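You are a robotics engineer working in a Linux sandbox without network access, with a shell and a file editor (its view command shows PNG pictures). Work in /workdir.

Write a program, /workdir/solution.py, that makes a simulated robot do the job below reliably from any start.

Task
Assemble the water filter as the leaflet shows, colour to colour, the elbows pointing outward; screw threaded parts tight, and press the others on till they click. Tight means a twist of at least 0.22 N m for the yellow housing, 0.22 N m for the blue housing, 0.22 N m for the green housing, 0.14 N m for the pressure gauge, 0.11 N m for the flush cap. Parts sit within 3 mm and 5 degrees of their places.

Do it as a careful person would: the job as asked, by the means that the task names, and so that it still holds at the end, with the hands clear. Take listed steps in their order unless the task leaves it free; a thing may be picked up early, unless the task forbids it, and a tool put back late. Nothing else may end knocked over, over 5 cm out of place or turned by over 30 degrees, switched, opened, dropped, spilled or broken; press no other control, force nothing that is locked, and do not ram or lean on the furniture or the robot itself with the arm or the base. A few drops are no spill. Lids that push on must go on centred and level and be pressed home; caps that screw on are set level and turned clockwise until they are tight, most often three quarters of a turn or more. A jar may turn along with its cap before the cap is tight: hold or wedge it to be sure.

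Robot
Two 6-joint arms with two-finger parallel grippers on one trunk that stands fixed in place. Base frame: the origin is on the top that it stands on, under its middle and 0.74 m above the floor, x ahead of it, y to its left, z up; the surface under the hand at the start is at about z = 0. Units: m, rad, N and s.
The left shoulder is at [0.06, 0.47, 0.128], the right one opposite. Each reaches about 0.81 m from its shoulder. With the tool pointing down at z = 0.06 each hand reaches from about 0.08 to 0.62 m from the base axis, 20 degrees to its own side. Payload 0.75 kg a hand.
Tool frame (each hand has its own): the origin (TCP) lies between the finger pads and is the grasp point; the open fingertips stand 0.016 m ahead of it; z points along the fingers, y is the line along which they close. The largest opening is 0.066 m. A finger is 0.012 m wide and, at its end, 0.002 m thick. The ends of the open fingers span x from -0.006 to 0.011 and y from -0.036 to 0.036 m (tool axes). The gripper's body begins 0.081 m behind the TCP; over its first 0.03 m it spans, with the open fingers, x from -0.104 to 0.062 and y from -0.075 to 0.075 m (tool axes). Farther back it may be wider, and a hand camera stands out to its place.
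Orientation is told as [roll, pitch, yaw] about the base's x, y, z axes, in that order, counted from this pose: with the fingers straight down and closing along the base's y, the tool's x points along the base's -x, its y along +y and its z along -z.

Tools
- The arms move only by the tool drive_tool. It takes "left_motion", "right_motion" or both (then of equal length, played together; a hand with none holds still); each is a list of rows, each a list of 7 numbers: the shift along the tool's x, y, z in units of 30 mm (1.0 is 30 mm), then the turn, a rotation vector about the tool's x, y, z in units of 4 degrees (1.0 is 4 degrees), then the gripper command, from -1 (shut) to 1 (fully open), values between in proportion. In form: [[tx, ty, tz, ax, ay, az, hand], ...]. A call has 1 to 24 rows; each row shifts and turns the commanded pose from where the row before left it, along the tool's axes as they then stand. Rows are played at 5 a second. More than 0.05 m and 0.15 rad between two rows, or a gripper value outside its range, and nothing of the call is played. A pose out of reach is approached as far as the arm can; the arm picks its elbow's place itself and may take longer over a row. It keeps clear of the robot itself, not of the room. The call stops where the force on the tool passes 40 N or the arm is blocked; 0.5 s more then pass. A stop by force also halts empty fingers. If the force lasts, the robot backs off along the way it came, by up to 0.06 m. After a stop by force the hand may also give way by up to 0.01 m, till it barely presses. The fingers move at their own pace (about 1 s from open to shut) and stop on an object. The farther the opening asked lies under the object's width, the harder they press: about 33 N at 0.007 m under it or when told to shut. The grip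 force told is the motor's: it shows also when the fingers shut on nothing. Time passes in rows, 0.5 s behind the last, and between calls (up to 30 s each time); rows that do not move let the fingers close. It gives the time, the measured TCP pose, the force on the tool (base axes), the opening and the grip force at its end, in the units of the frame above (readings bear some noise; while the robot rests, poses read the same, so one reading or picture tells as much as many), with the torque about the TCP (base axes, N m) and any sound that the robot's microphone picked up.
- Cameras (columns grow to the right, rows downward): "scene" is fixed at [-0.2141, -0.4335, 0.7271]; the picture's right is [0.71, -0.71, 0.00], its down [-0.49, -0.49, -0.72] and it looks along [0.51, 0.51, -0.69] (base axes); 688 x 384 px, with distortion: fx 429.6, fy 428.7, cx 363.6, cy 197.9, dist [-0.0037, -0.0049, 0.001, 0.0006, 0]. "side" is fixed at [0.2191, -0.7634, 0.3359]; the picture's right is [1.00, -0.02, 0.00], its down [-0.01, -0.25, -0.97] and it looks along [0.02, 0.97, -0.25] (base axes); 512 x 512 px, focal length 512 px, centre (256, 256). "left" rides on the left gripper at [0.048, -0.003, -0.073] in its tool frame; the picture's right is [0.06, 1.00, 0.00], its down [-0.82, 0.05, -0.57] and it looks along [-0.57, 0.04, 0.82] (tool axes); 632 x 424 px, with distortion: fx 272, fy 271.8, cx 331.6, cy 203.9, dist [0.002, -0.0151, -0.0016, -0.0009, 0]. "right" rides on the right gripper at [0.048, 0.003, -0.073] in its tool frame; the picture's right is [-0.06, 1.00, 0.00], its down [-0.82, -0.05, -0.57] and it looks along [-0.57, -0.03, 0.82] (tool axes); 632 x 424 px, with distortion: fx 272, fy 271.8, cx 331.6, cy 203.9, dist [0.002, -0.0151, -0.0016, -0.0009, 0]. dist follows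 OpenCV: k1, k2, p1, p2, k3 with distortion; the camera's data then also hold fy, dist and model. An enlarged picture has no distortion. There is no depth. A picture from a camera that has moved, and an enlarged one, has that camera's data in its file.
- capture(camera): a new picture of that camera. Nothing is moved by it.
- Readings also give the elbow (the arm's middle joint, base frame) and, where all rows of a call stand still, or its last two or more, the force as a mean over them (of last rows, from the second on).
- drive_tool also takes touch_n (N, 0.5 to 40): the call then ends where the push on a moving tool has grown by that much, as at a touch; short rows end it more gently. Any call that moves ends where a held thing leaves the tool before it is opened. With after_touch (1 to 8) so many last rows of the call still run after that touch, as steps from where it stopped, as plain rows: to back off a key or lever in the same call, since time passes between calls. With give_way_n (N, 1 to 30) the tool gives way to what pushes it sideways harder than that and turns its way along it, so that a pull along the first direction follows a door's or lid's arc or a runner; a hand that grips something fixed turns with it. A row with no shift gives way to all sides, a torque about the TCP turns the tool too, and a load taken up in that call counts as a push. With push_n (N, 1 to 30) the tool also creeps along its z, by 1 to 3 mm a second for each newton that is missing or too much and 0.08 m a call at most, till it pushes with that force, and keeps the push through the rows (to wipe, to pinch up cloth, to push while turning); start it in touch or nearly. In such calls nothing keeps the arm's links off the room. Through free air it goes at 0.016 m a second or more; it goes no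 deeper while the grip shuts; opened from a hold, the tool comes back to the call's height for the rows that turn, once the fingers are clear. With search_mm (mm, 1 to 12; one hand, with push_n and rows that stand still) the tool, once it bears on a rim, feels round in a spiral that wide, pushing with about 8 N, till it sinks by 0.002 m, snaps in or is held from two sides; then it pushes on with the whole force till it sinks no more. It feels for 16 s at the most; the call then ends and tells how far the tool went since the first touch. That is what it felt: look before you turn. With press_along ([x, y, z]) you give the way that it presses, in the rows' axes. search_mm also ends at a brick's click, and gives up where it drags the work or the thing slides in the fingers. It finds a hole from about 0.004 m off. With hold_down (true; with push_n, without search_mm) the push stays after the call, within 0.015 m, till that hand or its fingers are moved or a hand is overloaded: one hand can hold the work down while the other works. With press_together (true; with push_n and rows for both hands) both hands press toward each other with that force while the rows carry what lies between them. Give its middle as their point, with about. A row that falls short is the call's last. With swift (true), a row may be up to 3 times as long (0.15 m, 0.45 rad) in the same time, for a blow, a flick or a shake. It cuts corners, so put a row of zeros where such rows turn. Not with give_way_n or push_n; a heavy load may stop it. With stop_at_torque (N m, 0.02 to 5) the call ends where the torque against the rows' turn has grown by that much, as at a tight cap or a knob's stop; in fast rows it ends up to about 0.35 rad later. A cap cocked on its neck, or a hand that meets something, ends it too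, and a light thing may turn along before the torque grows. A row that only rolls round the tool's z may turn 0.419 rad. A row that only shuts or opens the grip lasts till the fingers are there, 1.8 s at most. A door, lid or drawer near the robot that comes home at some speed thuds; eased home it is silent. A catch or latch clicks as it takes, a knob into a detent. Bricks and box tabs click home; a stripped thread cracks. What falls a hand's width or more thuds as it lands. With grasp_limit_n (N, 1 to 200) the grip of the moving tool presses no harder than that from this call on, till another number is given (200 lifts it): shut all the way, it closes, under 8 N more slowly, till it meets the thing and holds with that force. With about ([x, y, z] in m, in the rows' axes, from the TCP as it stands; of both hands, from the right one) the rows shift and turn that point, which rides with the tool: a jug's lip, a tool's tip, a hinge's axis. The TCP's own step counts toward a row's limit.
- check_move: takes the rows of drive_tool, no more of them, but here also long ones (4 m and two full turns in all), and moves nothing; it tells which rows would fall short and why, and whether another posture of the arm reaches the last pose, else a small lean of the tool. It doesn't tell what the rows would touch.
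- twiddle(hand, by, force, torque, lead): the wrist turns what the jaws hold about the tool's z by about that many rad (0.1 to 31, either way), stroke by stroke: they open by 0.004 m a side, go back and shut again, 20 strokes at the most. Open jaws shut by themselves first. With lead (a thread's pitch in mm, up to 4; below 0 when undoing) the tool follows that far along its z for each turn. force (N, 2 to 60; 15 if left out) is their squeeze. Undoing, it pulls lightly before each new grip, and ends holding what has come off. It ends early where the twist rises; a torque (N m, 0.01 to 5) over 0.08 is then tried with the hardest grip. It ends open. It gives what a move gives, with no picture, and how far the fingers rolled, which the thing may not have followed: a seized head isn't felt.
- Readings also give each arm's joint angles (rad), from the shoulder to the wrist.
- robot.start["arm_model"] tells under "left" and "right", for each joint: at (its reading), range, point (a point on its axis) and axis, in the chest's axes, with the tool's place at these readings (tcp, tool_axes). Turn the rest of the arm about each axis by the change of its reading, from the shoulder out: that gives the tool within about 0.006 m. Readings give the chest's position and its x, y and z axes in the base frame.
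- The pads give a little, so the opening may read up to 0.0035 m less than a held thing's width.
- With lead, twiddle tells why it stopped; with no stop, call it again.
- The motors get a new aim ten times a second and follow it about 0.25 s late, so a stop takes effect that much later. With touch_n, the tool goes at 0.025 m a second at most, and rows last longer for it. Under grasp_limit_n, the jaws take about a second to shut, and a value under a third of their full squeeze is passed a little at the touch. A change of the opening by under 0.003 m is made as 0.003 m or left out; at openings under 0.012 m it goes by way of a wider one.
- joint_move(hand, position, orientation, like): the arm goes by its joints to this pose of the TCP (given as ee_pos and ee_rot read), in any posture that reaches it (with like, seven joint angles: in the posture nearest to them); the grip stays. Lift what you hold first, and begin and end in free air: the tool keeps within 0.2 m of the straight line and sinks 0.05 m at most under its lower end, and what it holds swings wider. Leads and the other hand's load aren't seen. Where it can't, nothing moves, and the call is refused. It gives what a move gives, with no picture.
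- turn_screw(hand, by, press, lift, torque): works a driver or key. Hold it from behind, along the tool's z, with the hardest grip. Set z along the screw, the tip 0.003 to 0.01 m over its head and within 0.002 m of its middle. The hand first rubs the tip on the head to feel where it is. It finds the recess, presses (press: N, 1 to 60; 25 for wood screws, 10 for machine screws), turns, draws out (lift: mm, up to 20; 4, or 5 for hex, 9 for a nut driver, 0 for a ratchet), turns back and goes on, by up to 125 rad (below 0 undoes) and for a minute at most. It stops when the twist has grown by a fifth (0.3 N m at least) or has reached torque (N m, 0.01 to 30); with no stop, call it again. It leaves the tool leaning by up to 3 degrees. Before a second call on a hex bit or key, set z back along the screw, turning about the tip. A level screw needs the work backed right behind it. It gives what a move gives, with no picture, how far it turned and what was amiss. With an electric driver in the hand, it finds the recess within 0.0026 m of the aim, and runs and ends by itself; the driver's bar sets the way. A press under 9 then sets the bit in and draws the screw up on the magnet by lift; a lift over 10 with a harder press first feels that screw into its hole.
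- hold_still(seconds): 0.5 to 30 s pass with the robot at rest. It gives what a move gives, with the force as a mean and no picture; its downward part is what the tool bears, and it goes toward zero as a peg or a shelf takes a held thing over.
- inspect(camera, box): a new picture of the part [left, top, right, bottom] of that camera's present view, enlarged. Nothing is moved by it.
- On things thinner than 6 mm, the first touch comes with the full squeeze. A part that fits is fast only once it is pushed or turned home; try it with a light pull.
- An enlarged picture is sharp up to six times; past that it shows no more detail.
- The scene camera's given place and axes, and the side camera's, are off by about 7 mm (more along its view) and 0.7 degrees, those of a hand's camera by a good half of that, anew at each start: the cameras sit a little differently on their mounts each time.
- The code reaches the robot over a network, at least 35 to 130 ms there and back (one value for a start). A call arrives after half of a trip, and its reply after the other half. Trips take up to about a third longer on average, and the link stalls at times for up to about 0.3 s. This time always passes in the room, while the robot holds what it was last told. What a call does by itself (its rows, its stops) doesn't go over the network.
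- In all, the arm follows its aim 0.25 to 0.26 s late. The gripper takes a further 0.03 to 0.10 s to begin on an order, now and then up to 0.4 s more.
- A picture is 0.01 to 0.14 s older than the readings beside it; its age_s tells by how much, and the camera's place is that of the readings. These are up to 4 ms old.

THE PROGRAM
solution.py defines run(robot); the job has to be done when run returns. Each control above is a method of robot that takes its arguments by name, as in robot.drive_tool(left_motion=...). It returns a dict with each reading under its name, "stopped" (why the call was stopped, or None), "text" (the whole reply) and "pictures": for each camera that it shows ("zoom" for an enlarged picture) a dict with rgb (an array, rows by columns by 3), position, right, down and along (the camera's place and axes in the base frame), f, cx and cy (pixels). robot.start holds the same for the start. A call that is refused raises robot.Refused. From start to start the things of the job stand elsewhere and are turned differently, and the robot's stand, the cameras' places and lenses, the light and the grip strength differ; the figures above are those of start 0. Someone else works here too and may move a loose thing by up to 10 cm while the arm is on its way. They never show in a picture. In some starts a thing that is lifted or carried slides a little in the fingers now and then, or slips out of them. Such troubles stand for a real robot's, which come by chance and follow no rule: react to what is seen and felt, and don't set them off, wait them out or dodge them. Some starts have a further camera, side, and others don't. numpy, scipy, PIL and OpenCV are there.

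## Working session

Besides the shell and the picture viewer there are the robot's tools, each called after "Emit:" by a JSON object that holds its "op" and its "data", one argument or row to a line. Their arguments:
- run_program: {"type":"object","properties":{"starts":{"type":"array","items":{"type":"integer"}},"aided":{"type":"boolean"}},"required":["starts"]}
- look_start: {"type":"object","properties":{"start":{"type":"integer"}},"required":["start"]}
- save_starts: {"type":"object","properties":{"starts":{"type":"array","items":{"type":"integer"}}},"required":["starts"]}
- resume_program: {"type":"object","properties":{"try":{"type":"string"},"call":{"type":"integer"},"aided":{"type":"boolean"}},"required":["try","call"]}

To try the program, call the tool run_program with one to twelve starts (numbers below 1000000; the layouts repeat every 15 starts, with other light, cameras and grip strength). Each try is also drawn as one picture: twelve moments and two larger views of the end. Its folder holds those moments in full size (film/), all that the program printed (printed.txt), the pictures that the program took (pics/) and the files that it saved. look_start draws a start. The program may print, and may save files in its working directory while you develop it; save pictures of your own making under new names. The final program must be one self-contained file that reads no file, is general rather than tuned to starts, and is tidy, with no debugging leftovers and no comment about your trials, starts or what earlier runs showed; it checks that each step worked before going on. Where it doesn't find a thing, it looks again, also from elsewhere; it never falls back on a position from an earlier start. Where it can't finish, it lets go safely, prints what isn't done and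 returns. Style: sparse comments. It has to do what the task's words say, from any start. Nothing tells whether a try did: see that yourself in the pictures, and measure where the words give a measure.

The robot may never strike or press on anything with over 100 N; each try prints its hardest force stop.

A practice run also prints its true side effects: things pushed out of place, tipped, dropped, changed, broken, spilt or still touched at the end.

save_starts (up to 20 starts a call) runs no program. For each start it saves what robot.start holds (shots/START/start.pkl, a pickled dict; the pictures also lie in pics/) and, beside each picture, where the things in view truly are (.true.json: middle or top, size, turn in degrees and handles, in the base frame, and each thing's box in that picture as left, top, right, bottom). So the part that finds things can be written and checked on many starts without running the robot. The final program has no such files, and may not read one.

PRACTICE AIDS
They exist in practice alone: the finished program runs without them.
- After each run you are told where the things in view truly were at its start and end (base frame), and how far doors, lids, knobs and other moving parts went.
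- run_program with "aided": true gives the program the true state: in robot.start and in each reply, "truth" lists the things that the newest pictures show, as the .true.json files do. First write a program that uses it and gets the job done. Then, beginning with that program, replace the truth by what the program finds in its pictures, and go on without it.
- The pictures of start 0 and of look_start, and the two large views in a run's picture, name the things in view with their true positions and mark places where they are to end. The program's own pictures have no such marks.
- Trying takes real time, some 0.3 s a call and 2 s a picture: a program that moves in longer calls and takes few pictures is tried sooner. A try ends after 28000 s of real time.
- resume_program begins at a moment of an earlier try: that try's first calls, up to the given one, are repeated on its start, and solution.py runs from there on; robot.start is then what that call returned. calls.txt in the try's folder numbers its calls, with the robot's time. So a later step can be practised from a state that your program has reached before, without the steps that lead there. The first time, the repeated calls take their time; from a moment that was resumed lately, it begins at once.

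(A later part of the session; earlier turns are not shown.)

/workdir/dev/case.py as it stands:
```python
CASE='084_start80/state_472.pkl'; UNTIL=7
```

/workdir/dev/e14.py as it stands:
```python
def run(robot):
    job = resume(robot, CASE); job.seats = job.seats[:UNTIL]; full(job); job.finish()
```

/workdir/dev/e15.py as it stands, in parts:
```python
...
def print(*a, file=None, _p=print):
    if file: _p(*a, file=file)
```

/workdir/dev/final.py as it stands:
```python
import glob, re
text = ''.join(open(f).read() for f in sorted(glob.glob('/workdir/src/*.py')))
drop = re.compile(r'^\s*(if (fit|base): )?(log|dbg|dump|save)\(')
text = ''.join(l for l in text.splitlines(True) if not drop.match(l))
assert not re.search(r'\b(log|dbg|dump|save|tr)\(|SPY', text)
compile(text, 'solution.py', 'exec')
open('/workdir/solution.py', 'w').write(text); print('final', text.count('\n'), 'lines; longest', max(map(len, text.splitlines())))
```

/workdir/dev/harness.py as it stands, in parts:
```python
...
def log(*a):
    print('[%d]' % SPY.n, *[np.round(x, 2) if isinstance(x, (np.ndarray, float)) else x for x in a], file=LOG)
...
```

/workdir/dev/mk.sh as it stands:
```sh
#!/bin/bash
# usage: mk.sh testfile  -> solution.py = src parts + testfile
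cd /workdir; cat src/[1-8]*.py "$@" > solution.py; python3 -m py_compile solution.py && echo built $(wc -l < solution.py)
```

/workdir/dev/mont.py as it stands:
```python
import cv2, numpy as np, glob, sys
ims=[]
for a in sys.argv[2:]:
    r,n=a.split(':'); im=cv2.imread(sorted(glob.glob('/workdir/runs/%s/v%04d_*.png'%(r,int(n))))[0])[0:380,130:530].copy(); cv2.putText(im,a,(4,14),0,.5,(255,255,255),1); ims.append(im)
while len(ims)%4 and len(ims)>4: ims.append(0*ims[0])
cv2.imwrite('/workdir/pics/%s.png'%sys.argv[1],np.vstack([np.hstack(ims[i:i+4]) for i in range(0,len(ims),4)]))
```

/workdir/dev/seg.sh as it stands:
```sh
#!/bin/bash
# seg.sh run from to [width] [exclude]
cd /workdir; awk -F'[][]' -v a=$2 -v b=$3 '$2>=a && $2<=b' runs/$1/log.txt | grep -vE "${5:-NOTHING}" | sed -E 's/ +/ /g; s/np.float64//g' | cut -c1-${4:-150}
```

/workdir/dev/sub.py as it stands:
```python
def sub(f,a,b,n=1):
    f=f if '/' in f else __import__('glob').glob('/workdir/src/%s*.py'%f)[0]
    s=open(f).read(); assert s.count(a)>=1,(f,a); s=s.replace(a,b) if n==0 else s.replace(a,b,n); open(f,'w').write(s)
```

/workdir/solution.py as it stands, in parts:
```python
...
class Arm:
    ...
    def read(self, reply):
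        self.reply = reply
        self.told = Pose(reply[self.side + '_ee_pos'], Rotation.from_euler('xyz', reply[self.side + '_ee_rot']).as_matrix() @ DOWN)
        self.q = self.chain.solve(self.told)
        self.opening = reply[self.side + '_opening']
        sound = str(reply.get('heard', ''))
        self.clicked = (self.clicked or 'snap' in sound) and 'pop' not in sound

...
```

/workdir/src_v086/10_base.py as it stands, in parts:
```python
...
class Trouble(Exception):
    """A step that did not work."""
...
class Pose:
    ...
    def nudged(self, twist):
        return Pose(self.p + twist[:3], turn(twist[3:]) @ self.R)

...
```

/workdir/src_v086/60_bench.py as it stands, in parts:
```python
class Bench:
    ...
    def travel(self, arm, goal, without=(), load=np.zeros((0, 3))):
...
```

```bash
cd /workdir; python3 - <<'E'
import glob,re,collections,numpy as np
D=collections.defaultdict(list)
for f in sorted(glob.glob('runs/08[0-7]_*/log.txt')):
    step=None
    for l in open(f):
        m=re.match(r'\[(\d+)\] STEP (.*)',l)
        if m: step=m.group(2).split(' on the')[0]; step=step.split()[-1] if 'cap' not in step else step
        m=re.match(r'\[(\d+)\]\s+seated \[([^\]]*)\] (\d+) ([\d.]+)',l)
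        if m:
            v=[float(x) for x in m.group(2).split()]; D[step].append((v[2],v[5],int(m.group(3)),float(m.group(4)),f.split('/')[1],m.group(1)))
for k,L in D.items():
    z=np.array([l[0] for l in L]); s=np.array([l[3] for l in L])
    print(k,len(L),'z pct',np.percentile(z,[0,1,5,50,95,100]).round(1),'share',np.percentile(s,[0,1,5,50]).round(2))
    for l in sorted(L)[:4]:
        if l[0]<-1.8: print('    ',l)
E
```

```text
ring 178 z pct [-3.2 -2.1 -1.8 -0.9 -0.1  4.2] share [0.51 0.52 0.54 0.68]
     (-3.25, -0.05, 64, 0.63, '084_start84', '160')
     (-2.16, 0.0, 64, 0.63, '080_start57', '125')
     (-2.13, -0.01, 78, 0.8, '080_start58', '104')
     (-2.05, -0.02, 60, 0.61, '087_start97', '106')
cartridge 181 z pct [-3.2 -3.  -2.2 -0.1  1.9  3.5] share [0.22 0.26 0.28 0.41]
     (-3.17, 0.0, 89, 0.29, '083_start66', '183')
     (-2.98, -0.0, 94, 0.3, '081_start65', '197')
     (-2.95, 0.0, 117, 0.36, '081_start65', '172')
     (-2.75, -0.0, 98, 0.37, '080_start59', '261')
housing 187 z pct [-2.7 -2.4 -1.6  0.5  2.4  3.5] share [0.58 0.64 0.69 0.82]
     (-2.67, -0.0, 96, 0.73, '087_start97', '407')
     (-2.57, -0.0, 99, 0.75, '080_start62', '424')
     (-2.4, -0.0, 82, 0.62, '087_start97', '331')
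     (-2.3, 0.0, 85, 0.64, '087_start85', '382')
vent cap 178 z pct [-1.4 -1.1 -0.9  0.1  1.1 10. ] share [0.28 0.31 0.88 0.99]
flush cap 57 z pct [-2.9 -2.8 -2.4 -0.3  0.5  0.7] share [0.33 0.34 0.37 0.58]
     (-2.9, 0.0, 40, 0.42, '083_start79', '687')
     (-2.81, 0.0, 44, 0.46, '083_start78', '705')
     (-2.67, -0.0, 32, 0.33, '083_start81', '910')
     (-2.31, 0.0, 41, 0.43, '080_start63', '690')
gauge 55 z pct [-0.8 -0.8 -0.7 -0.   0.7  0.9] share [0.53 0.53 0.57 0.75]
grip 123 z pct [-4.3 -4.1 -3.   0.2  1.7  2.7] share [0.25 0.27 0.38 0.47]
     (-4.27, 13.13, 51, 0.34, '084_start84', '860')
     (-4.18, 17.52, 60, 0.38, '081_start72', '998')
     (-4.0, 40.36, 45, 0.28, '080_start57', '884')
     (-3.96, -88.73, 43, 0.27, '087_start80', '1043')
elbow 341 z pct [-6.4 -5.2 -2.6 -0.3  0.4  1.1] share [0.12 0.13 0.24 0.59]
     (-6.36, 31.52, 37, 0.23, '080_start60', '1018')
     (-6.27, 81.75, 34, 0.21, '080_start60', '973')
     (-6.2, 6.68, 35, 0.21, '080_start60', '988')
     (-5.37, 29.1, 35, 0.21, '080_start60', '1003')
```

```bash
cd /workdir; python3 dev/mont.py tap80 087_start80:1043 087_start80:1100 087_start80:1102 087_start80:1199
```

```text
(no output)
```

View /workdir/pics/tap80.png

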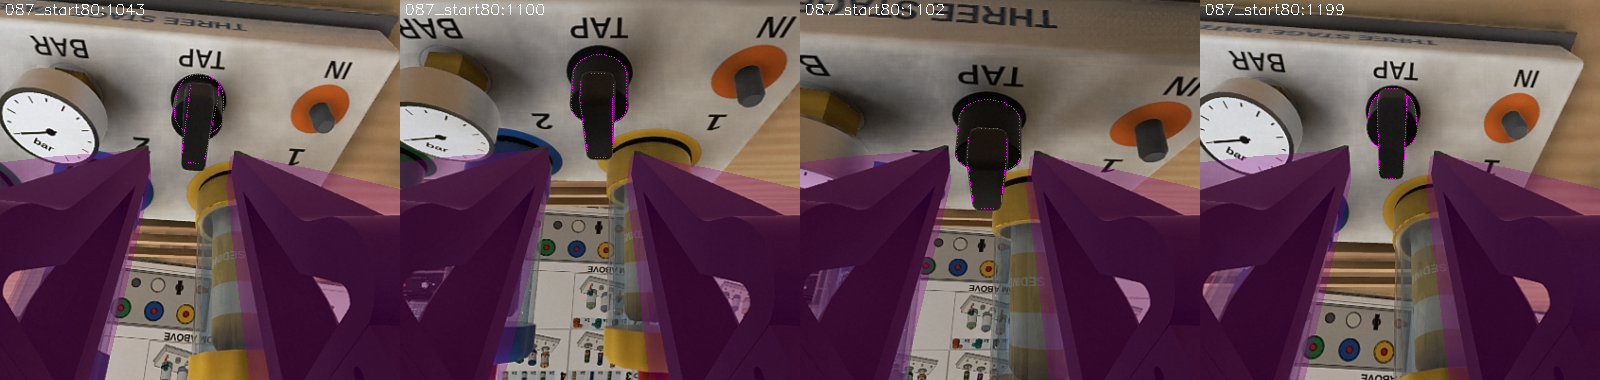

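```bash
cd /workdir; python3 - <<'E'
import glob,re,collections,numpy as np
L=[]
for f in sorted(glob.glob('runs/08[0-7]_*/log.txt')):
    step=None
    for l in open(f):
        m=re.match(r'\[(\d+)\] STEP (.*)',l)
        if m: step=m.group(2)
        m=re.match(r'\[(\d+)\]\s+seated \[([^\]]*)\] (\d+) ([\d.]+) \[\(\[([^\]]*)\], ([-\d.]+)',l)
        if m and step=='tap grip':
            v=[float(x) for x in m.group(2).split()]; t=[float(x) for x in m.group(5).split(',')]
            ty=(float(m.group(6)))%180-90
            L.append((round(v[2]-(t[2]*1000-51),1),round(np.degrees(v[5]/1000)-ty,1),v[2],int(m.group(3)),float(m.group(4)),f.split('/')[1],m.group(1)))
for l in sorted(L)[:16]: print(l)
A=np.array([l[:2] for l in L]); print(np.percentile(abs(A[:,1]),[50,90,99,100]), np.percentile(A[:,0],[5,50,95]))
print([l for l in L if abs(l[1])>2.2])
E
cat dev/t_elbow.py | head -30
```

```text
(-5.3, np.float64(1.8), -4.27, 51, 0.34, '084_start84', '860')
(-5.0, np.float64(-3.1), -3.96, 43, 0.27, '087_start80', '1043')
(-4.2, np.float64(1.0), -4.18, 60, 0.38, '081_start72', '998')
(-4.0, np.float64(-2.3), -3.95, 40, 0.25, '087_start65', '943')
(-4.0, np.float64(2.3), -4.0, 45, 0.28, '080_start57', '884')
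(-3.6, np.float64(-1.5), -3.6, 53, 0.34, '084_start87', '791')
(-3.1, np.float64(2.1), -3.13, 49, 0.31, '087_start95', '792')
(-2.2, np.float64(0.9), -1.24, 70, 0.48, '084_start88', '926')
(-1.6, np.float64(-0.7), -0.6, 62, 0.43, '080_start56', '851')
(-1.4, np.float64(0.6), -1.35, 75, 0.52, '080_start58', '824')
(-1.4, np.float64(0.7), -0.4, 70, 0.48, '080_start54', '821')
(-1.3, np.float64(-0.3), -0.31, 61, 0.42, '087_start85', '847')
(-1.2, np.float64(-0.8), -0.19, 64, 0.44, '080_start56', '858')
(-1.2, np.float64(0.5), -0.21, 80, 0.55, '080_start58', '807')
(-1.2, np.float64(0.6), -0.19, 70, 0.48, '084_start85', '1236')
(-1.1, np.float64(0.0), -0.09, 64, 0.44, '081_start67', '832')
[0.5 1.1 2.3 3.1] [-3.01 -0.4   0.7 ]
[(-4.0, np.float64(2.3), -4.0, 45, 0.28, '080_start57', '884'), (-4.0, np.float64(-2.3), -3.95, 40, 0.25, '087_start65', '943'), (-5.0, np.float64(-3.1), -3.96, 43, 0.27, '087_start80', '1043')]
import sys, glob, pickle; sys.path.insert(0,'/workdir/dev'); sys.path.insert(0,'/workdir')
from solution import *
import solution
def lv(d):
    v=View.__new__(View); v.raw=d['raw'].astype(np.float32); v.size=np.array(v.raw.shape[1::-1]); v.focal=d['focal']; v.centre=d['centre']; v.balance(d['white']); v.pose=Pose(d['p'],d['R']); v.hidden=d['hidden'].astype(np.float32); return v
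if __name__=='__main__':
    d0=pickle.load(open('/workdir/runs/080_start60/v0950_hand.pkl','rb'))
    tool0=Pose(d0['tp'],d0['tR']); grip=(tool0.inv@Pose(d0['pp'],d0['pR'])).nudged(-np.array([-0.95,-0.37,0.53,5.16,5.34,30.47])/1000)
    for n in (950,952,954):
        d=pickle.load(open('/workdir/runs/080_start60/v%04d_hand.pkl'%n,'rb')); view=lv(d); shape=SHAPES[d['part']]; tool=Pose(d['tp'],d['tR'])
        spreads = np.array([0.003, 0.0007, 0.003, min(0.008, shape.sway), shape.sway, 0.1])
        g=tool@grip
        for axes,nm in ((tool.R,'tool'),):
          for spin in (0,.1,-.1,.2,-.2):
            for ax,an in ((tool.R@Z,'toolz'),(g.R@Z,'partz')):
                f=Fit(view,shape,g,spreads,(12,6,3,2),tool(PAD),axes,start=g.nudged(np.r_[0,0,0,ax*spin]))
                print(n,spin,an,np.round((tool.inv@f.pose).minus(grip)*1000,1),f.count,round(f.share,2),round(f.merit,1))
```

```bash
cd /workdir/dev; python3 - <<'E'
from sub import sub
sub('80', '''also from elsewhere if that is unclear or higher than expected."""
        arm, part, bench, found = self.arm, self.part, self.bench, []''', '''also from elsewhere if that is unclear, too low or higher than expected."""
        arm, part, bench, back, found = self.arm, self.part, self.bench, self.arm.tool, []''')
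sub('80', '''                if found[0][2] < expected:
                    break
        if not found:
            raise Trouble('it is not on its seat')
        part.pose = home.nudged(np.median(found, 0))
''', '''                if -0.003 < found[0][2] < expected:
                    break
        if not found:
            raise Trouble('it is not on its seat')
        part.pose = home.nudged(np.median(found, 0))
        if sight and expected == np.inf:
            bench.travel(arm, back)
''')
E
cd ..; grep -n "see_seated" src/80_job.py; ls runs/087_start80/*.pkl | grep state
```

```text
219:                self.see_seated(aim)
252:        off = self.see_seated(aim, 0.003)
260:            error = self.see_seated(home)[5]
273:            off = self.see_seated(home)
333:        rise = self.see_seated(home, 0.003)[2]
338:    def see_seated(self, home, expected=np.inf):
runs/087_start80/state_1021.pkl
runs/087_start80/state_1097.pkl
runs/087_start80/state_111.pkl
runs/087_start80/state_1161.pkl
runs/087_start80/state_1207.pkl
runs/087_start80/state_1243.pkl
runs/087_start80/state_129.pkl
runs/087_start80/state_153.pkl
runs/087_start80/state_179.pkl
runs/087_start80/state_205.pkl
runs/087_start80/state_282.pkl
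runs/087_start80/state_356.pkl
runs/087_start80/state_458.pkl
runs/087_start80/state_602.pkl
runs/087_start80/state_656.pkl
runs/087_start80/state_682.pkl
runs/087_start80/state_712.pkl
runs/087_start80/state_737.pkl
runs/087_start80/state_89.pkl
runs/087_start80/state_892.pkl
```

```bash
cd /workdir/dev; python3 - <<'E'
from sub import sub
sub('80', "if sight and expected == np.inf:", "if sight:")
E
cd ..; echo "CASE='087_start80/state_1021.pkl'; UNTIL=15" > dev/case.py; dev/mk.sh dev/harness.py dev/exp.py dev/case.py dev/e14.py
```

```text
built 2026
```

Emit:
{"op": "resume_program", "data": {
  "try": "087_start80",
  "call": 1021,
  "aided": true
}}

```text
start 80: the program ran to its end; ended at 1750 s after 48 calls; force stops 0; side effects: none; picture: runs/088_start80/film.png
truly, at the start (base frame, m): seal ring middle [0.415, 0.117, 0.029], turned -88.0 degrees; seal ring middle [0.417, 0.029, 0.029], turned -88.0 degrees; seal ring middle [0.42, -0.059, 0.029], turned -88.0 degrees; yellow cartridge middle [0.425, 0.337, 0.05], turned -86.0 degrees; yellow housing middle [0.499, -0.182, 0.063], turned -95.0 degrees; vent cap middle [0.139, -0.113, 0.009], turned -117.0 degrees; blue cartridge middle [0.31, 0.397, 0.05], turned -74.0 degrees; blue housing middle [0.41, -0.219, 0.063], turned -107.0 degrees; vent cap middle [0.324, -0.239, 0.009], turned -59.0 degrees; green cartridge middle [0.421, 0.244, 0.05], turned -66.0 degrees; green housing middle [0.313, -0.175, 0.063], turned -112.0 degrees; vent cap middle [0.181, -0.253, 0.009], turned -55.0 degrees; orange elbow middle [0.316, 0.299, 0.019], turned -176.0 degrees; teal elbow middle [0.199, 0.328, 0.019], turned 18.0 degrees; tap grip middle [0.344, 0.241, 0.015], turned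 7.0 degrees; pressure gauge middle [0.158, 0.221, 0.016], turned -63.0 degrees
truly, at the end (base frame, m): seal ring middle [0.312, 0.134, 0.038], turned -155.0 degrees; seal ring middle [0.31, 0.041, 0.038], turned -154.0 degrees; seal ring middle [0.31, -0.05, 0.038], turned -25.0 degrees; yellow cartridge middle [0.311, 0.133, 0.086], turned -136.0 degrees; yellow housing middle [0.311, 0.133, 0.103], turned 137.0 degrees; vent cap middle [0.311, 0.133, 0.165], turned -86.0 degrees; blue cartridge middle [0.31, 0.041, 0.086], turned -118.0 degrees; blue housing middle [0.31, 0.041, 0.103], turned -154.0 degrees; vent cap middle [0.31, 0.041, 0.165], turned -44.0 degrees; green cartridge middle [0.309, -0.051, 0.086], turned -126.0 degrees; green housing middle [0.309, -0.051, 0.103], turned 52.0 degrees; vent cap middle [0.309, -0.051, 0.165], turned -55.0 degrees; orange elbow middle [0.316, 0.299, 0.019], turned -176.0 degrees; teal elbow middle [0.199, 0.328, 0.019], turned 18.0 degrees; tap grip middle [0.239, 0.104, 0.051], turned 89.0 degrees; pressure gauge middle [0.238, 0.042, 0.052], turned 52.0 degrees
The filter is assembled.
```

```bash
cd /workdir; ls -t runs | head -3; dev/seg.sh 088_start80 1021 1200 170 "found|lower"; diff -r src src_v086
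```

```text
088_start80
087_start49
087_start80
[1021] saved
[1021] STEP tap grip
[1021] direct 1.4 [((0.72), 'left', 0.15), ((1.04), 'left', 0.3), ((2.13), 'left', 0.45), ((3.41), 'right', 0.6)]
[1021] plan 1.4 2.0 left 0.3 0.0 [236.11 106.14 35.12] 0.0
[1024] see [ 2.08 1.08 -1.18 -0. 0. -48.32] 114 0.72
[1026] see [ 0.23 -0.67 -1.24 -0. 0. 12.47] 106 0.67
[1027] at grip [0.27 0.06 2. ]
[1028] shut 10.9 [-2. 0. -1.69 0. -0.96 0. ]
[1030] in hand [-8.14 0.71 0.88 -1.66 18.84 -0. ] 45 0.9 3 45
[1034] in hand [-0.15 -0.05 0.3 -1.45 3.7 0. ] 45 0.9 45 45
[1034] fix [ 1.39 -2.61 -0.01 -1.64 0.23 12.67] 92 0.91
[1036] in hand [-0.05 0.02 -0.28 -1.21 -0.45 0. ] 36 0.72 36 36
[1036] fix [-0.12 -0.04 0.16 1.78 0.54 -0.3 ] 61 0.86
[1038] touch [0. 0.09 8.84] [ 0.7 -0.4 3.7] [([0.239, 0.104, 0.06], 89.0, 1)]
[1039] probe [-0.36 0.33 3.17] [ 2.42 -3.58 4.15] [([0.239, 0.105, 0.054], 90.0, 1)]
[1043] seated [ -0.19 0.17 -3.08 -0. 0. -32.12] 48 0.3 [([0.239, 0.104, 0.052], 89.0, 0)]
[1045] seated [ 0.71 0.41 1.11 -0. 0. -6.39] 64 0.5 [([0.239, 0.104, 0.052], 89.0, 0)]
[1047] seated [-0.19 0.18 0.08 -0. 0. -9.83] 63 0.41 [([0.239, 0.104, 0.052], 89.0, 0)]
[1050] seated [ 1.01 -0.87 1.02 0. 0. -7.84] 76 0.57 [([0.239, 0.104, 0.052], 89.0, 0)]
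[1055] drive_tool heard: snap
[1055] push 4 0.0 0 [-0.24 -0.52 1.04] [-1.25 5.48 15.39] True [([0.239, 0.104, 0.051], 89.0, 1)]
[1059] seated [ -0.27 0. -3.8 -0. 0. -29.12] 46 0.29 [([0.239, 0.104, 0.051], 89.0, 0)]
[1061] seated [ 1.33 0.7 0.4 -0. 0. -2.36] 64 0.5 [([0.239, 0.104, 0.051], 89.0, 0)]
[1063] seated [ -0.3 0.43 -4.09 -0. 0. -25.56] 51 0.33 [([0.239, 0.104, 0.051], 89.0, 0)]
[1066] seated [ 0.85 -0.81 -1.04 0. -0. 7.25] 73 0.54 [([0.239, 0.104, 0.051], 89.0, 0)]
[1068] END tap grip [([0.239, 0.104, 0.051], 89.0, 0)]
[1068] DONE 15 MB 113
diff -r src/80_job.py src_v086/80_job.py
339,340c339,340
<         """Measures how far the part is off its place; also from elsewhere if that is unclear, too low or higher than expected."""
<         arm, part, bench, back, found = self.arm, self.part, self.bench, self.arm.tool, []
---
>         """Measures how far the part is off its place; also from elsewhere if that is unclear or higher than expected."""
>         arm, part, bench, found = self.arm, self.part, self.bench, []
352c352
<                 if -0.003 < found[0][2] < expected:
---
>                 if found[0][2] < expected:
357,358d356
<         if sight:
<             bench.travel(arm, back)
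```

```bash
cd /workdir/dev; python3 - <<'E'
from sub import sub
sub('80', "if -0.003 < found[0][2] < expected:", "if -0.0025 < found[0][2] < expected:")
E
cd ..; python3 dev/final.py; cat > dev/dead.py <<'E'
import ast, collections, re
text=open('/workdir/solution.py').read(); tree=ast.parse(text)
loads=collections.Counter()
for n in ast.walk(tree):
    if isinstance(n,ast.Name) and isinstance(n.ctx,ast.Load): loads[n.id]+=1
    if isinstance(n,ast.Attribute) and isinstance(n.ctx,ast.Load): loads[n.attr]+=1
for n in ast.walk(tree):
    if isinstance(n,(ast.FunctionDef,ast.ClassDef)) and not loads[n.name] and not n.name.startswith('__'): print('unused def',n.name,n.lineno)
    if isinstance(n,ast.Attribute) and isinstance(n.ctx,ast.Store) and not loads[n.attr]: print('unused attr',n.attr,n.lineno)
    if isinstance(n,ast.Name) and isinstance(n.ctx,ast.Store) and not loads[n.id] and n.id!='_': print('unused name',n.id,n.lineno)
for f in ast.walk(tree):
    if isinstance(f,ast.FunctionDef):
        L={n.id for n in ast.walk(f) if isinstance(n,ast.Name) and isinstance(n.ctx,ast.Load)}
        S={n.id for n in ast.walk(f) if isinstance(n,ast.Name) and isinstance(n.ctx,ast.Store)}|{a.arg for a in f.args.args}
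        if S-L-{'_','self'}: print('unused local',f.name,S-L-{'_','self'})
# defaults that are never overridden
calls=collections.defaultdict(list)
for n in ast.walk(tree):
    if isinstance(n,ast.Call): calls[getattr(n.func,'attr',getattr(n.func,'id',None))].append(n)
for c in [tree]+[c for c in tree.body if isinstance(c,ast.ClassDef)]:
    for f in c.body:
        if isinstance(f,ast.FunctionDef) and f.args.defaults:
            names=[a.arg for a in f.args.args if a.arg!='self']; C=calls[c.name if f.name=='__init__' else f.name]
            for i in range(len(names)-len(f.args.defaults),len(names)):
                if not any(len(k.args)>i or any(isinstance(a,ast.Starred) for a in k.args) or any(w.arg in (names[i],None) for w in k.keywords) for k in C): print('never passed',f.name,names[i])
print([ (i+1,l.strip()) for i,l in enumerate(text.splitlines()) if '#' in l])
print('over 140:',sum(len(l)>140 for l in text.splitlines()),'over 120:',sum(len(l)>120 for l in text.splitlines()))
E
python3 dev/dead.py; grep -nE "open\(|truth|import|start [0-9]" solution.py
```

```text
final 1889 lines; longest 160
unused def wrap 43
never passed wrap period
never passed hide margin
never passed __init__ pose
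never passed see rise
[(220, '# Such a stop also resets the commanded pose of the other arm.'), (239, '# With the wrist at its stop, an all but straight elbow can only fold the right way.'), (345, "# Colours relative to the manifold's white."), (350, '# What gloss or shade may make of a colour.'), (514, '# Blur and glare shift all edges outward or inward alike, which says nothing of the distance.')]
over 140: 17 over 120: 99
2:import cv2
3:import numpy as np
4:from scipy.spatial import ConvexHull
5:from scipy.spatial.transform import Rotation
```

```bash
cd /workdir; grep -n "wrap(" dev/*.py | head -3; awk 'length>130 && !/^ *(if (fit|base): )?(log|dbg|dump|save)\(/ {print FILENAME":"FNR": "length": "$0}' src/*.py
```

```text
dev/s2.py:20:                o.append('%.2f e%.0f%s%s'%(s,e,' y%.0f'%np.degrees(wrap(bearing(p.R[:,0])-bearing(t.R[:,0]),sh.period)) if sh.period else '',' !!!' if e>8 else ''))
dev/sc1.py:15:        rel=wrap(bearing(-R[:,0])-bearing(p-c))
dev/sc2.py:21:    print(round(r[k]*1000,1),(p-c).round(3),'lean',np.arccos(-R[2,2]).round(2),'rel',round(wrap(bearing(R[:,1])-np.pi/2-bearing(p-c)),2),v,HP[j])
src/20_arm.py:46: 145:         return min((q - self.range[:, 0]).min() - 0.1, (self.range[:, 1] - q).min() - 0.1, q[2] - 0.55, q[4] - 0.3, 4 * (self.stretch(q) - 0.08))
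src/20_arm.py:71: 131:         self.told = Pose(reply[self.side + '_ee_pos'], Rotation.from_euler('xyz', reply[self.side + '_ee_rot']).as_matrix() @ DOWN)
src/20_arm.py:214: 133:         up = np.copysign(np.maximum(np.abs(up), rise * np.array([0.9, 1.2, 1.2, 1.5, 1.5, 1.2])), np.where(np.abs(up) < 1e-3, 1, up))
src/20_arm.py:216: 134:             if not self.follow(self.line(self.tool_at(q + up), 0.012) + [q + up * part for part in (1, 0.6, 0.25, 0)], touching=True):
src/30_vision.py:193: 135: PORTS = {'orange': (-0.072, 0.124), 'black': (-0.072, 0.062), 'white': (-0.072, 0), 'grey': (-0.072, -0.062), 'teal': (-0.072, -0.124)}
src/30_vision.py:257: 131:             J[:, 4 + 12 * index:16 + 12 * index] = np.c_[arm.chain.jacobian(q + arm.offsets, camera.p), np.kron(np.eye(2), tool.R)]
src/40_parts.py:21: 140:                 inside |= (local[..., 2] > z0) & (local[..., 2] <= z1) & (radius < r0 + (r1 - r0) * (local[..., 2] - z0) / (z1 - z0) - 3e-4)
src/40_parts.py:38: 134:                     rim = seen[k] & (~seen[1 - k] & convex | seen[1 - k] & (other != self.colours[i + k]) & (k == 0 or not usable[i]))
src/40_parts.py:39: 136:                     yield self.pose(points[rim]), np.cross(Z, out[rim]) @ R, (face[0] * out[rim] + face[1] * Z) @ R, self.colours[i + k]
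src/40_parts.py:47: 149:                     yield self.pose(points), np.tile(face @ R, (len(points), 1)), np.tile((nr * out + nz * Z) @ R, (len(points), 1)), self.colours[i]
src/40_parts.py:74: 134:         return np.linalg.norm(np.maximum(np.abs(points - self.centre) - self.half + self.rounding, 0), axis=-1) < self.rounding - 3e-4
src/40_parts.py:96: 145:     def __init__(self, pieces, colour, radius, height, level, hold, width=None, boxes=None, period=0, sway=0.06, ease=0.35, falls=(), rough=0.0):
src/40_parts.py:148: 136:     return Shape([cap, nipple, collar], c, 0.027, 0.126, 0.11, 0.107, boxes=boxes, sway=0.004, ease=0.05, falls=[(90, 0)], rough=0.0004)
src/40_parts.py:156: 132:     return Shape([body, spout], c, 0.012, 0.037, 0.027, 0.025, 0.021, boxes, 2 * np.pi, 0.03, falls=[(95, 80), (95, -80), (180, 0)])
src/40_parts.py:160: 138:     body = Lathe([(0, 0, 'hole'), (bore, 0, c), (radius, 0, c), (radius, height - bevel, c), (radius - bevel, height, c), (0, height, c)])
src/40_parts.py:165: 154:     body = Lathe([(0, 0, 'hole'), (4.8, 0, None), (12, 0, None), (12, 16.3, 'grey'), (20, 16.3, 'grey'), (20, 32, None), (18, 32, 'dial'), (0, 32, None)])
src/40_parts.py:173: 153:     return Shape([hub, blade], 'black', 0.012, 0.03, 0.025, 0.0275, 0.012, boxes, np.pi, 0.03, falls=[(114, 90), (90, 69), (90, -69), (63, 0), (180, 0)])
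src/40_parts.py:176: 136: RING = Shape([Washer(0.0221, 0.0274, 0.0031, 'black')], 'black', 0.0275, 0.004, 0.002, 0.0045, 0.005, falls=[(22, 0), (42, 0), (65, 0)])
src/40_parts.py:178: 132: SHAPES = {'seal ring': RING, 'vent cap': knob('red', 8.7, 4, 17, 1.7, 0.0125), 'flush cap': knob('grey', 12.7, 5.1, 22, 3.2, 0.013),
src/40_parts.py:225: 141:     sections = [(0.0065, 0, 0.003, TIP + 0.0005), (0.018, 0.002, 0.017, -0.014), (0.03, 0.004, 0.026, -0.046), (0.025, 0.004, 0.028, -0.075)]
src/50_space.py:73: 144:             wanted = [min(0.022, *(gap + 0.25 * norm((pose.p - end.p)[:2]) - 0.002 for gap, end in zip(ends, (start, goal)))) for pose in poses]
src/60_bench.py:6: 139:     BEARINGS = [(0, 0.2, 0.26), (1.3, 0.1, 0.2), (0.6, 0.55, 0.18), (0, 0, 0.17), (-0.6, 0.55, 0.18), (-1.3, 0.1, 0.2), (-0.5, -0.2, 0.24)]
src/60_bench.py:7: 140:     SIGHTS = [(0.12, 0.12, 0, 0), (0.3, 0.2, 0, -0.2), (0.36, 0.02, 0, 0.1), (0.5, 0.14, 0, 0.1), (0.6, 0.05, 0.5, 0.5), (0.48, 0.36, 0, 0),
src/60_bench.py:26: 148:         feet = [post(Pose(arm.chain.shoulder * [1, 1, 0]), radius, 0, top) for arm in self.arms for radius, top in ((0.098, 0.078), (0.058, 0.135))]
src/60_bench.py:60: 137:             way = arm.line(goal) if near else self.space(without).route(arm, goal, np.r_[load, hand_points(max(arm.width, arm.opening))])
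src/60_bench.py:134: 134:                 view = known < len(self.BEARINGS) and self.look(arm, self.manifold((-0.03, 0.04 * arm.sign, DECK)), yaw, lean, height)
src/60_bench.py:169: 131:             gaps = Space([], [self.deck(), *(post(self.manifold @ Pose((*place, 0)), 0.034, 0, DECK) for place in NECKS.values())])
src/60_bench.py:174: 134:         rough = survey.matches('plain', [DECK], white, 0.19, bearing(self.manifold.R[:, 0]) + np.arange(-0.8, 0.81, 0.04), near)[0][1]
src/60_bench.py:189: 134:             score, foot = survey.matches('plain', [0.002], lambda points: (np.abs(points - X * 0.03) < (0.03, 0.21, 1)).all(-1), 0.23,
src/60_bench.py:222: 135:         """A part's likeliest places, in any posture, on the table, the rack, the manifold and the housings; it is put at the first."""
src/60_bench.py:224: 160:         others = [other for other in self.parts if other.pose and (not other.seat or other.shape.colour == shape.colour and other.shape.height >= shape.height)]
src/60_bench.py:225: 144:         free = ~survey.footprint([box for other in others if shape is not RING or other.shape.colour == 'black' for box in other.solids], 0.002)
src/60_bench.py:227: 140:         tops = [self.deck(), *([self.shelf()] if self.rack else []), *(p.solids[0] for p in self.parts if p.seat and p.shape.height > 0.12)]
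src/60_bench.py:237: 146:             floors.append((DECK + 0.012, survey.footprint([post(self.manifold @ Pose((*place, 0)), 0.012, 0, DECK) for place in NECKS.values()])))
src/60_bench.py:238: 135:         found = [place for floor, cells in floors for rest in shape.rests for place in survey.places(shape, rest, floor, cells & free)]
src/60_bench.py:253: 144:         views = [view for view in (self.look(arm, part.middle, yaw, lean, spot.p[2] + 0.07 + shape.height / 2) for yaw, lean in sights) if view]
src/60_bench.py:256: 147:         spread = [0.005, 0.005, 0.005, 0.2, 0.2, 1e-4] if shape is RING else [0.005, 0.005, 0.004 if part.on_manifold else 0.001, 1e-4, 1e-4, 0.25]
src/60_bench.py:261: 139:             fits = sorted(max(trials, key=lambda fits: sum(fit.count * fit.share for fit in fits)), key=lambda fit: -fit.count * fit.share)
src/70_plan.py:47: 137:         gap = min(self.space.gaps(forearm).min() - 0.035, *(self.space.clearance(tool.moved(Z * up), points) for up in (0, 0.025, 0.06)))
src/70_plan.py:56: 138:         mishaps = sum(other is arm and norm(pose.p - tool.p) < 0.07 and norm(pose.R - tool.R) < 0.4 for other, pose in self.bench.mishaps)
src/70_plan.py:57: 139:         return 3 * mishaps + (max(0, 0.018 - gap) / 0.008) ** 2 + (max(0, 0.028 - margin) / 0.005) ** 2 + 0.1 * q[5] ** 2 + 0.6 * q[3] ** 2
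src/70_plan.py:120: 132:         """Grips that close level across the part, as (cost, leg, the axis to tip it about); every: also those that can't tip it."""
src/70_plan.py:155: 148:                 more, leg.target = min(self.resting_places(leg.arm, leg.hand, turn(hinge * angle) @ pose.R), key=first_item, default=(np.inf, None))
src/70_plan.py:163: 132:                         best = min(best, (4 + cost + more + after, Leg(leg.arm, leg.hand, target, width=leg.width)), key=first_item)
src/70_plan.py:185: 136:             starts = sorted(((cost + 4 * lean ** 2, yaw, arm, lean, *rest) for (cost, yaw), arm, lean, *rest in starts), key=first_item)
src/80_job.py:32: 131:         fit = best_fit(view, part.shape, part.pose, spreads, [(x, y, 0, 0, 0, 0) for x in steps for y in steps], pivot=part.middle)
src/80_job.py:45: 143:         slides = [np.r_[tool.R @ X * x - Z * down, tool.R @ Y * sway * shape.sway] for down in np.arange(0, max(0.009, self.grip_depth), 0.004)
src/80_job.py:143: 141:         self.bench.travel(self.arm, self.arm.within_reach(goal, goal(self.grip.p)) or goal, [self.part], np.r_[load, load + Z * self.leeway])
src/80_job.py:190: 132:             if self.height(target) < min(first - 0.002, seat.entry - 0.0058) and norm((arm.tool(self.grip.p) - aim.p)[:2]) < 0.0035:
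src/80_job.py:216: 133:             pushes += [(30, *shift) for shift in ((0.003, 0), (-0.003, 0), (0.006, 0), (-0.006, 0), (0, 0.008), (0, -0.008), (0, 0))]
src/80_job.py:277: 135:             tips = min((Pose(home.p + Z * 0.025, tool_axes(bearing(low) + side)) @ Pose(-Z * TIP) for side in (np.pi / 2, -np.pi / 2)),
src/80_job.py:374: 150:         return next((seat for seat in self.seats if part.shape is RING and seat.name == part.name and norm((local - seat.local.p)[:2]) < 0.018), None)
src/80_job.py:408: 131:         cost, target = min(Planner(self.bench, part).resting_places(arm, self.grip.inv, R), key=first_item, default=(np.inf, None))
```

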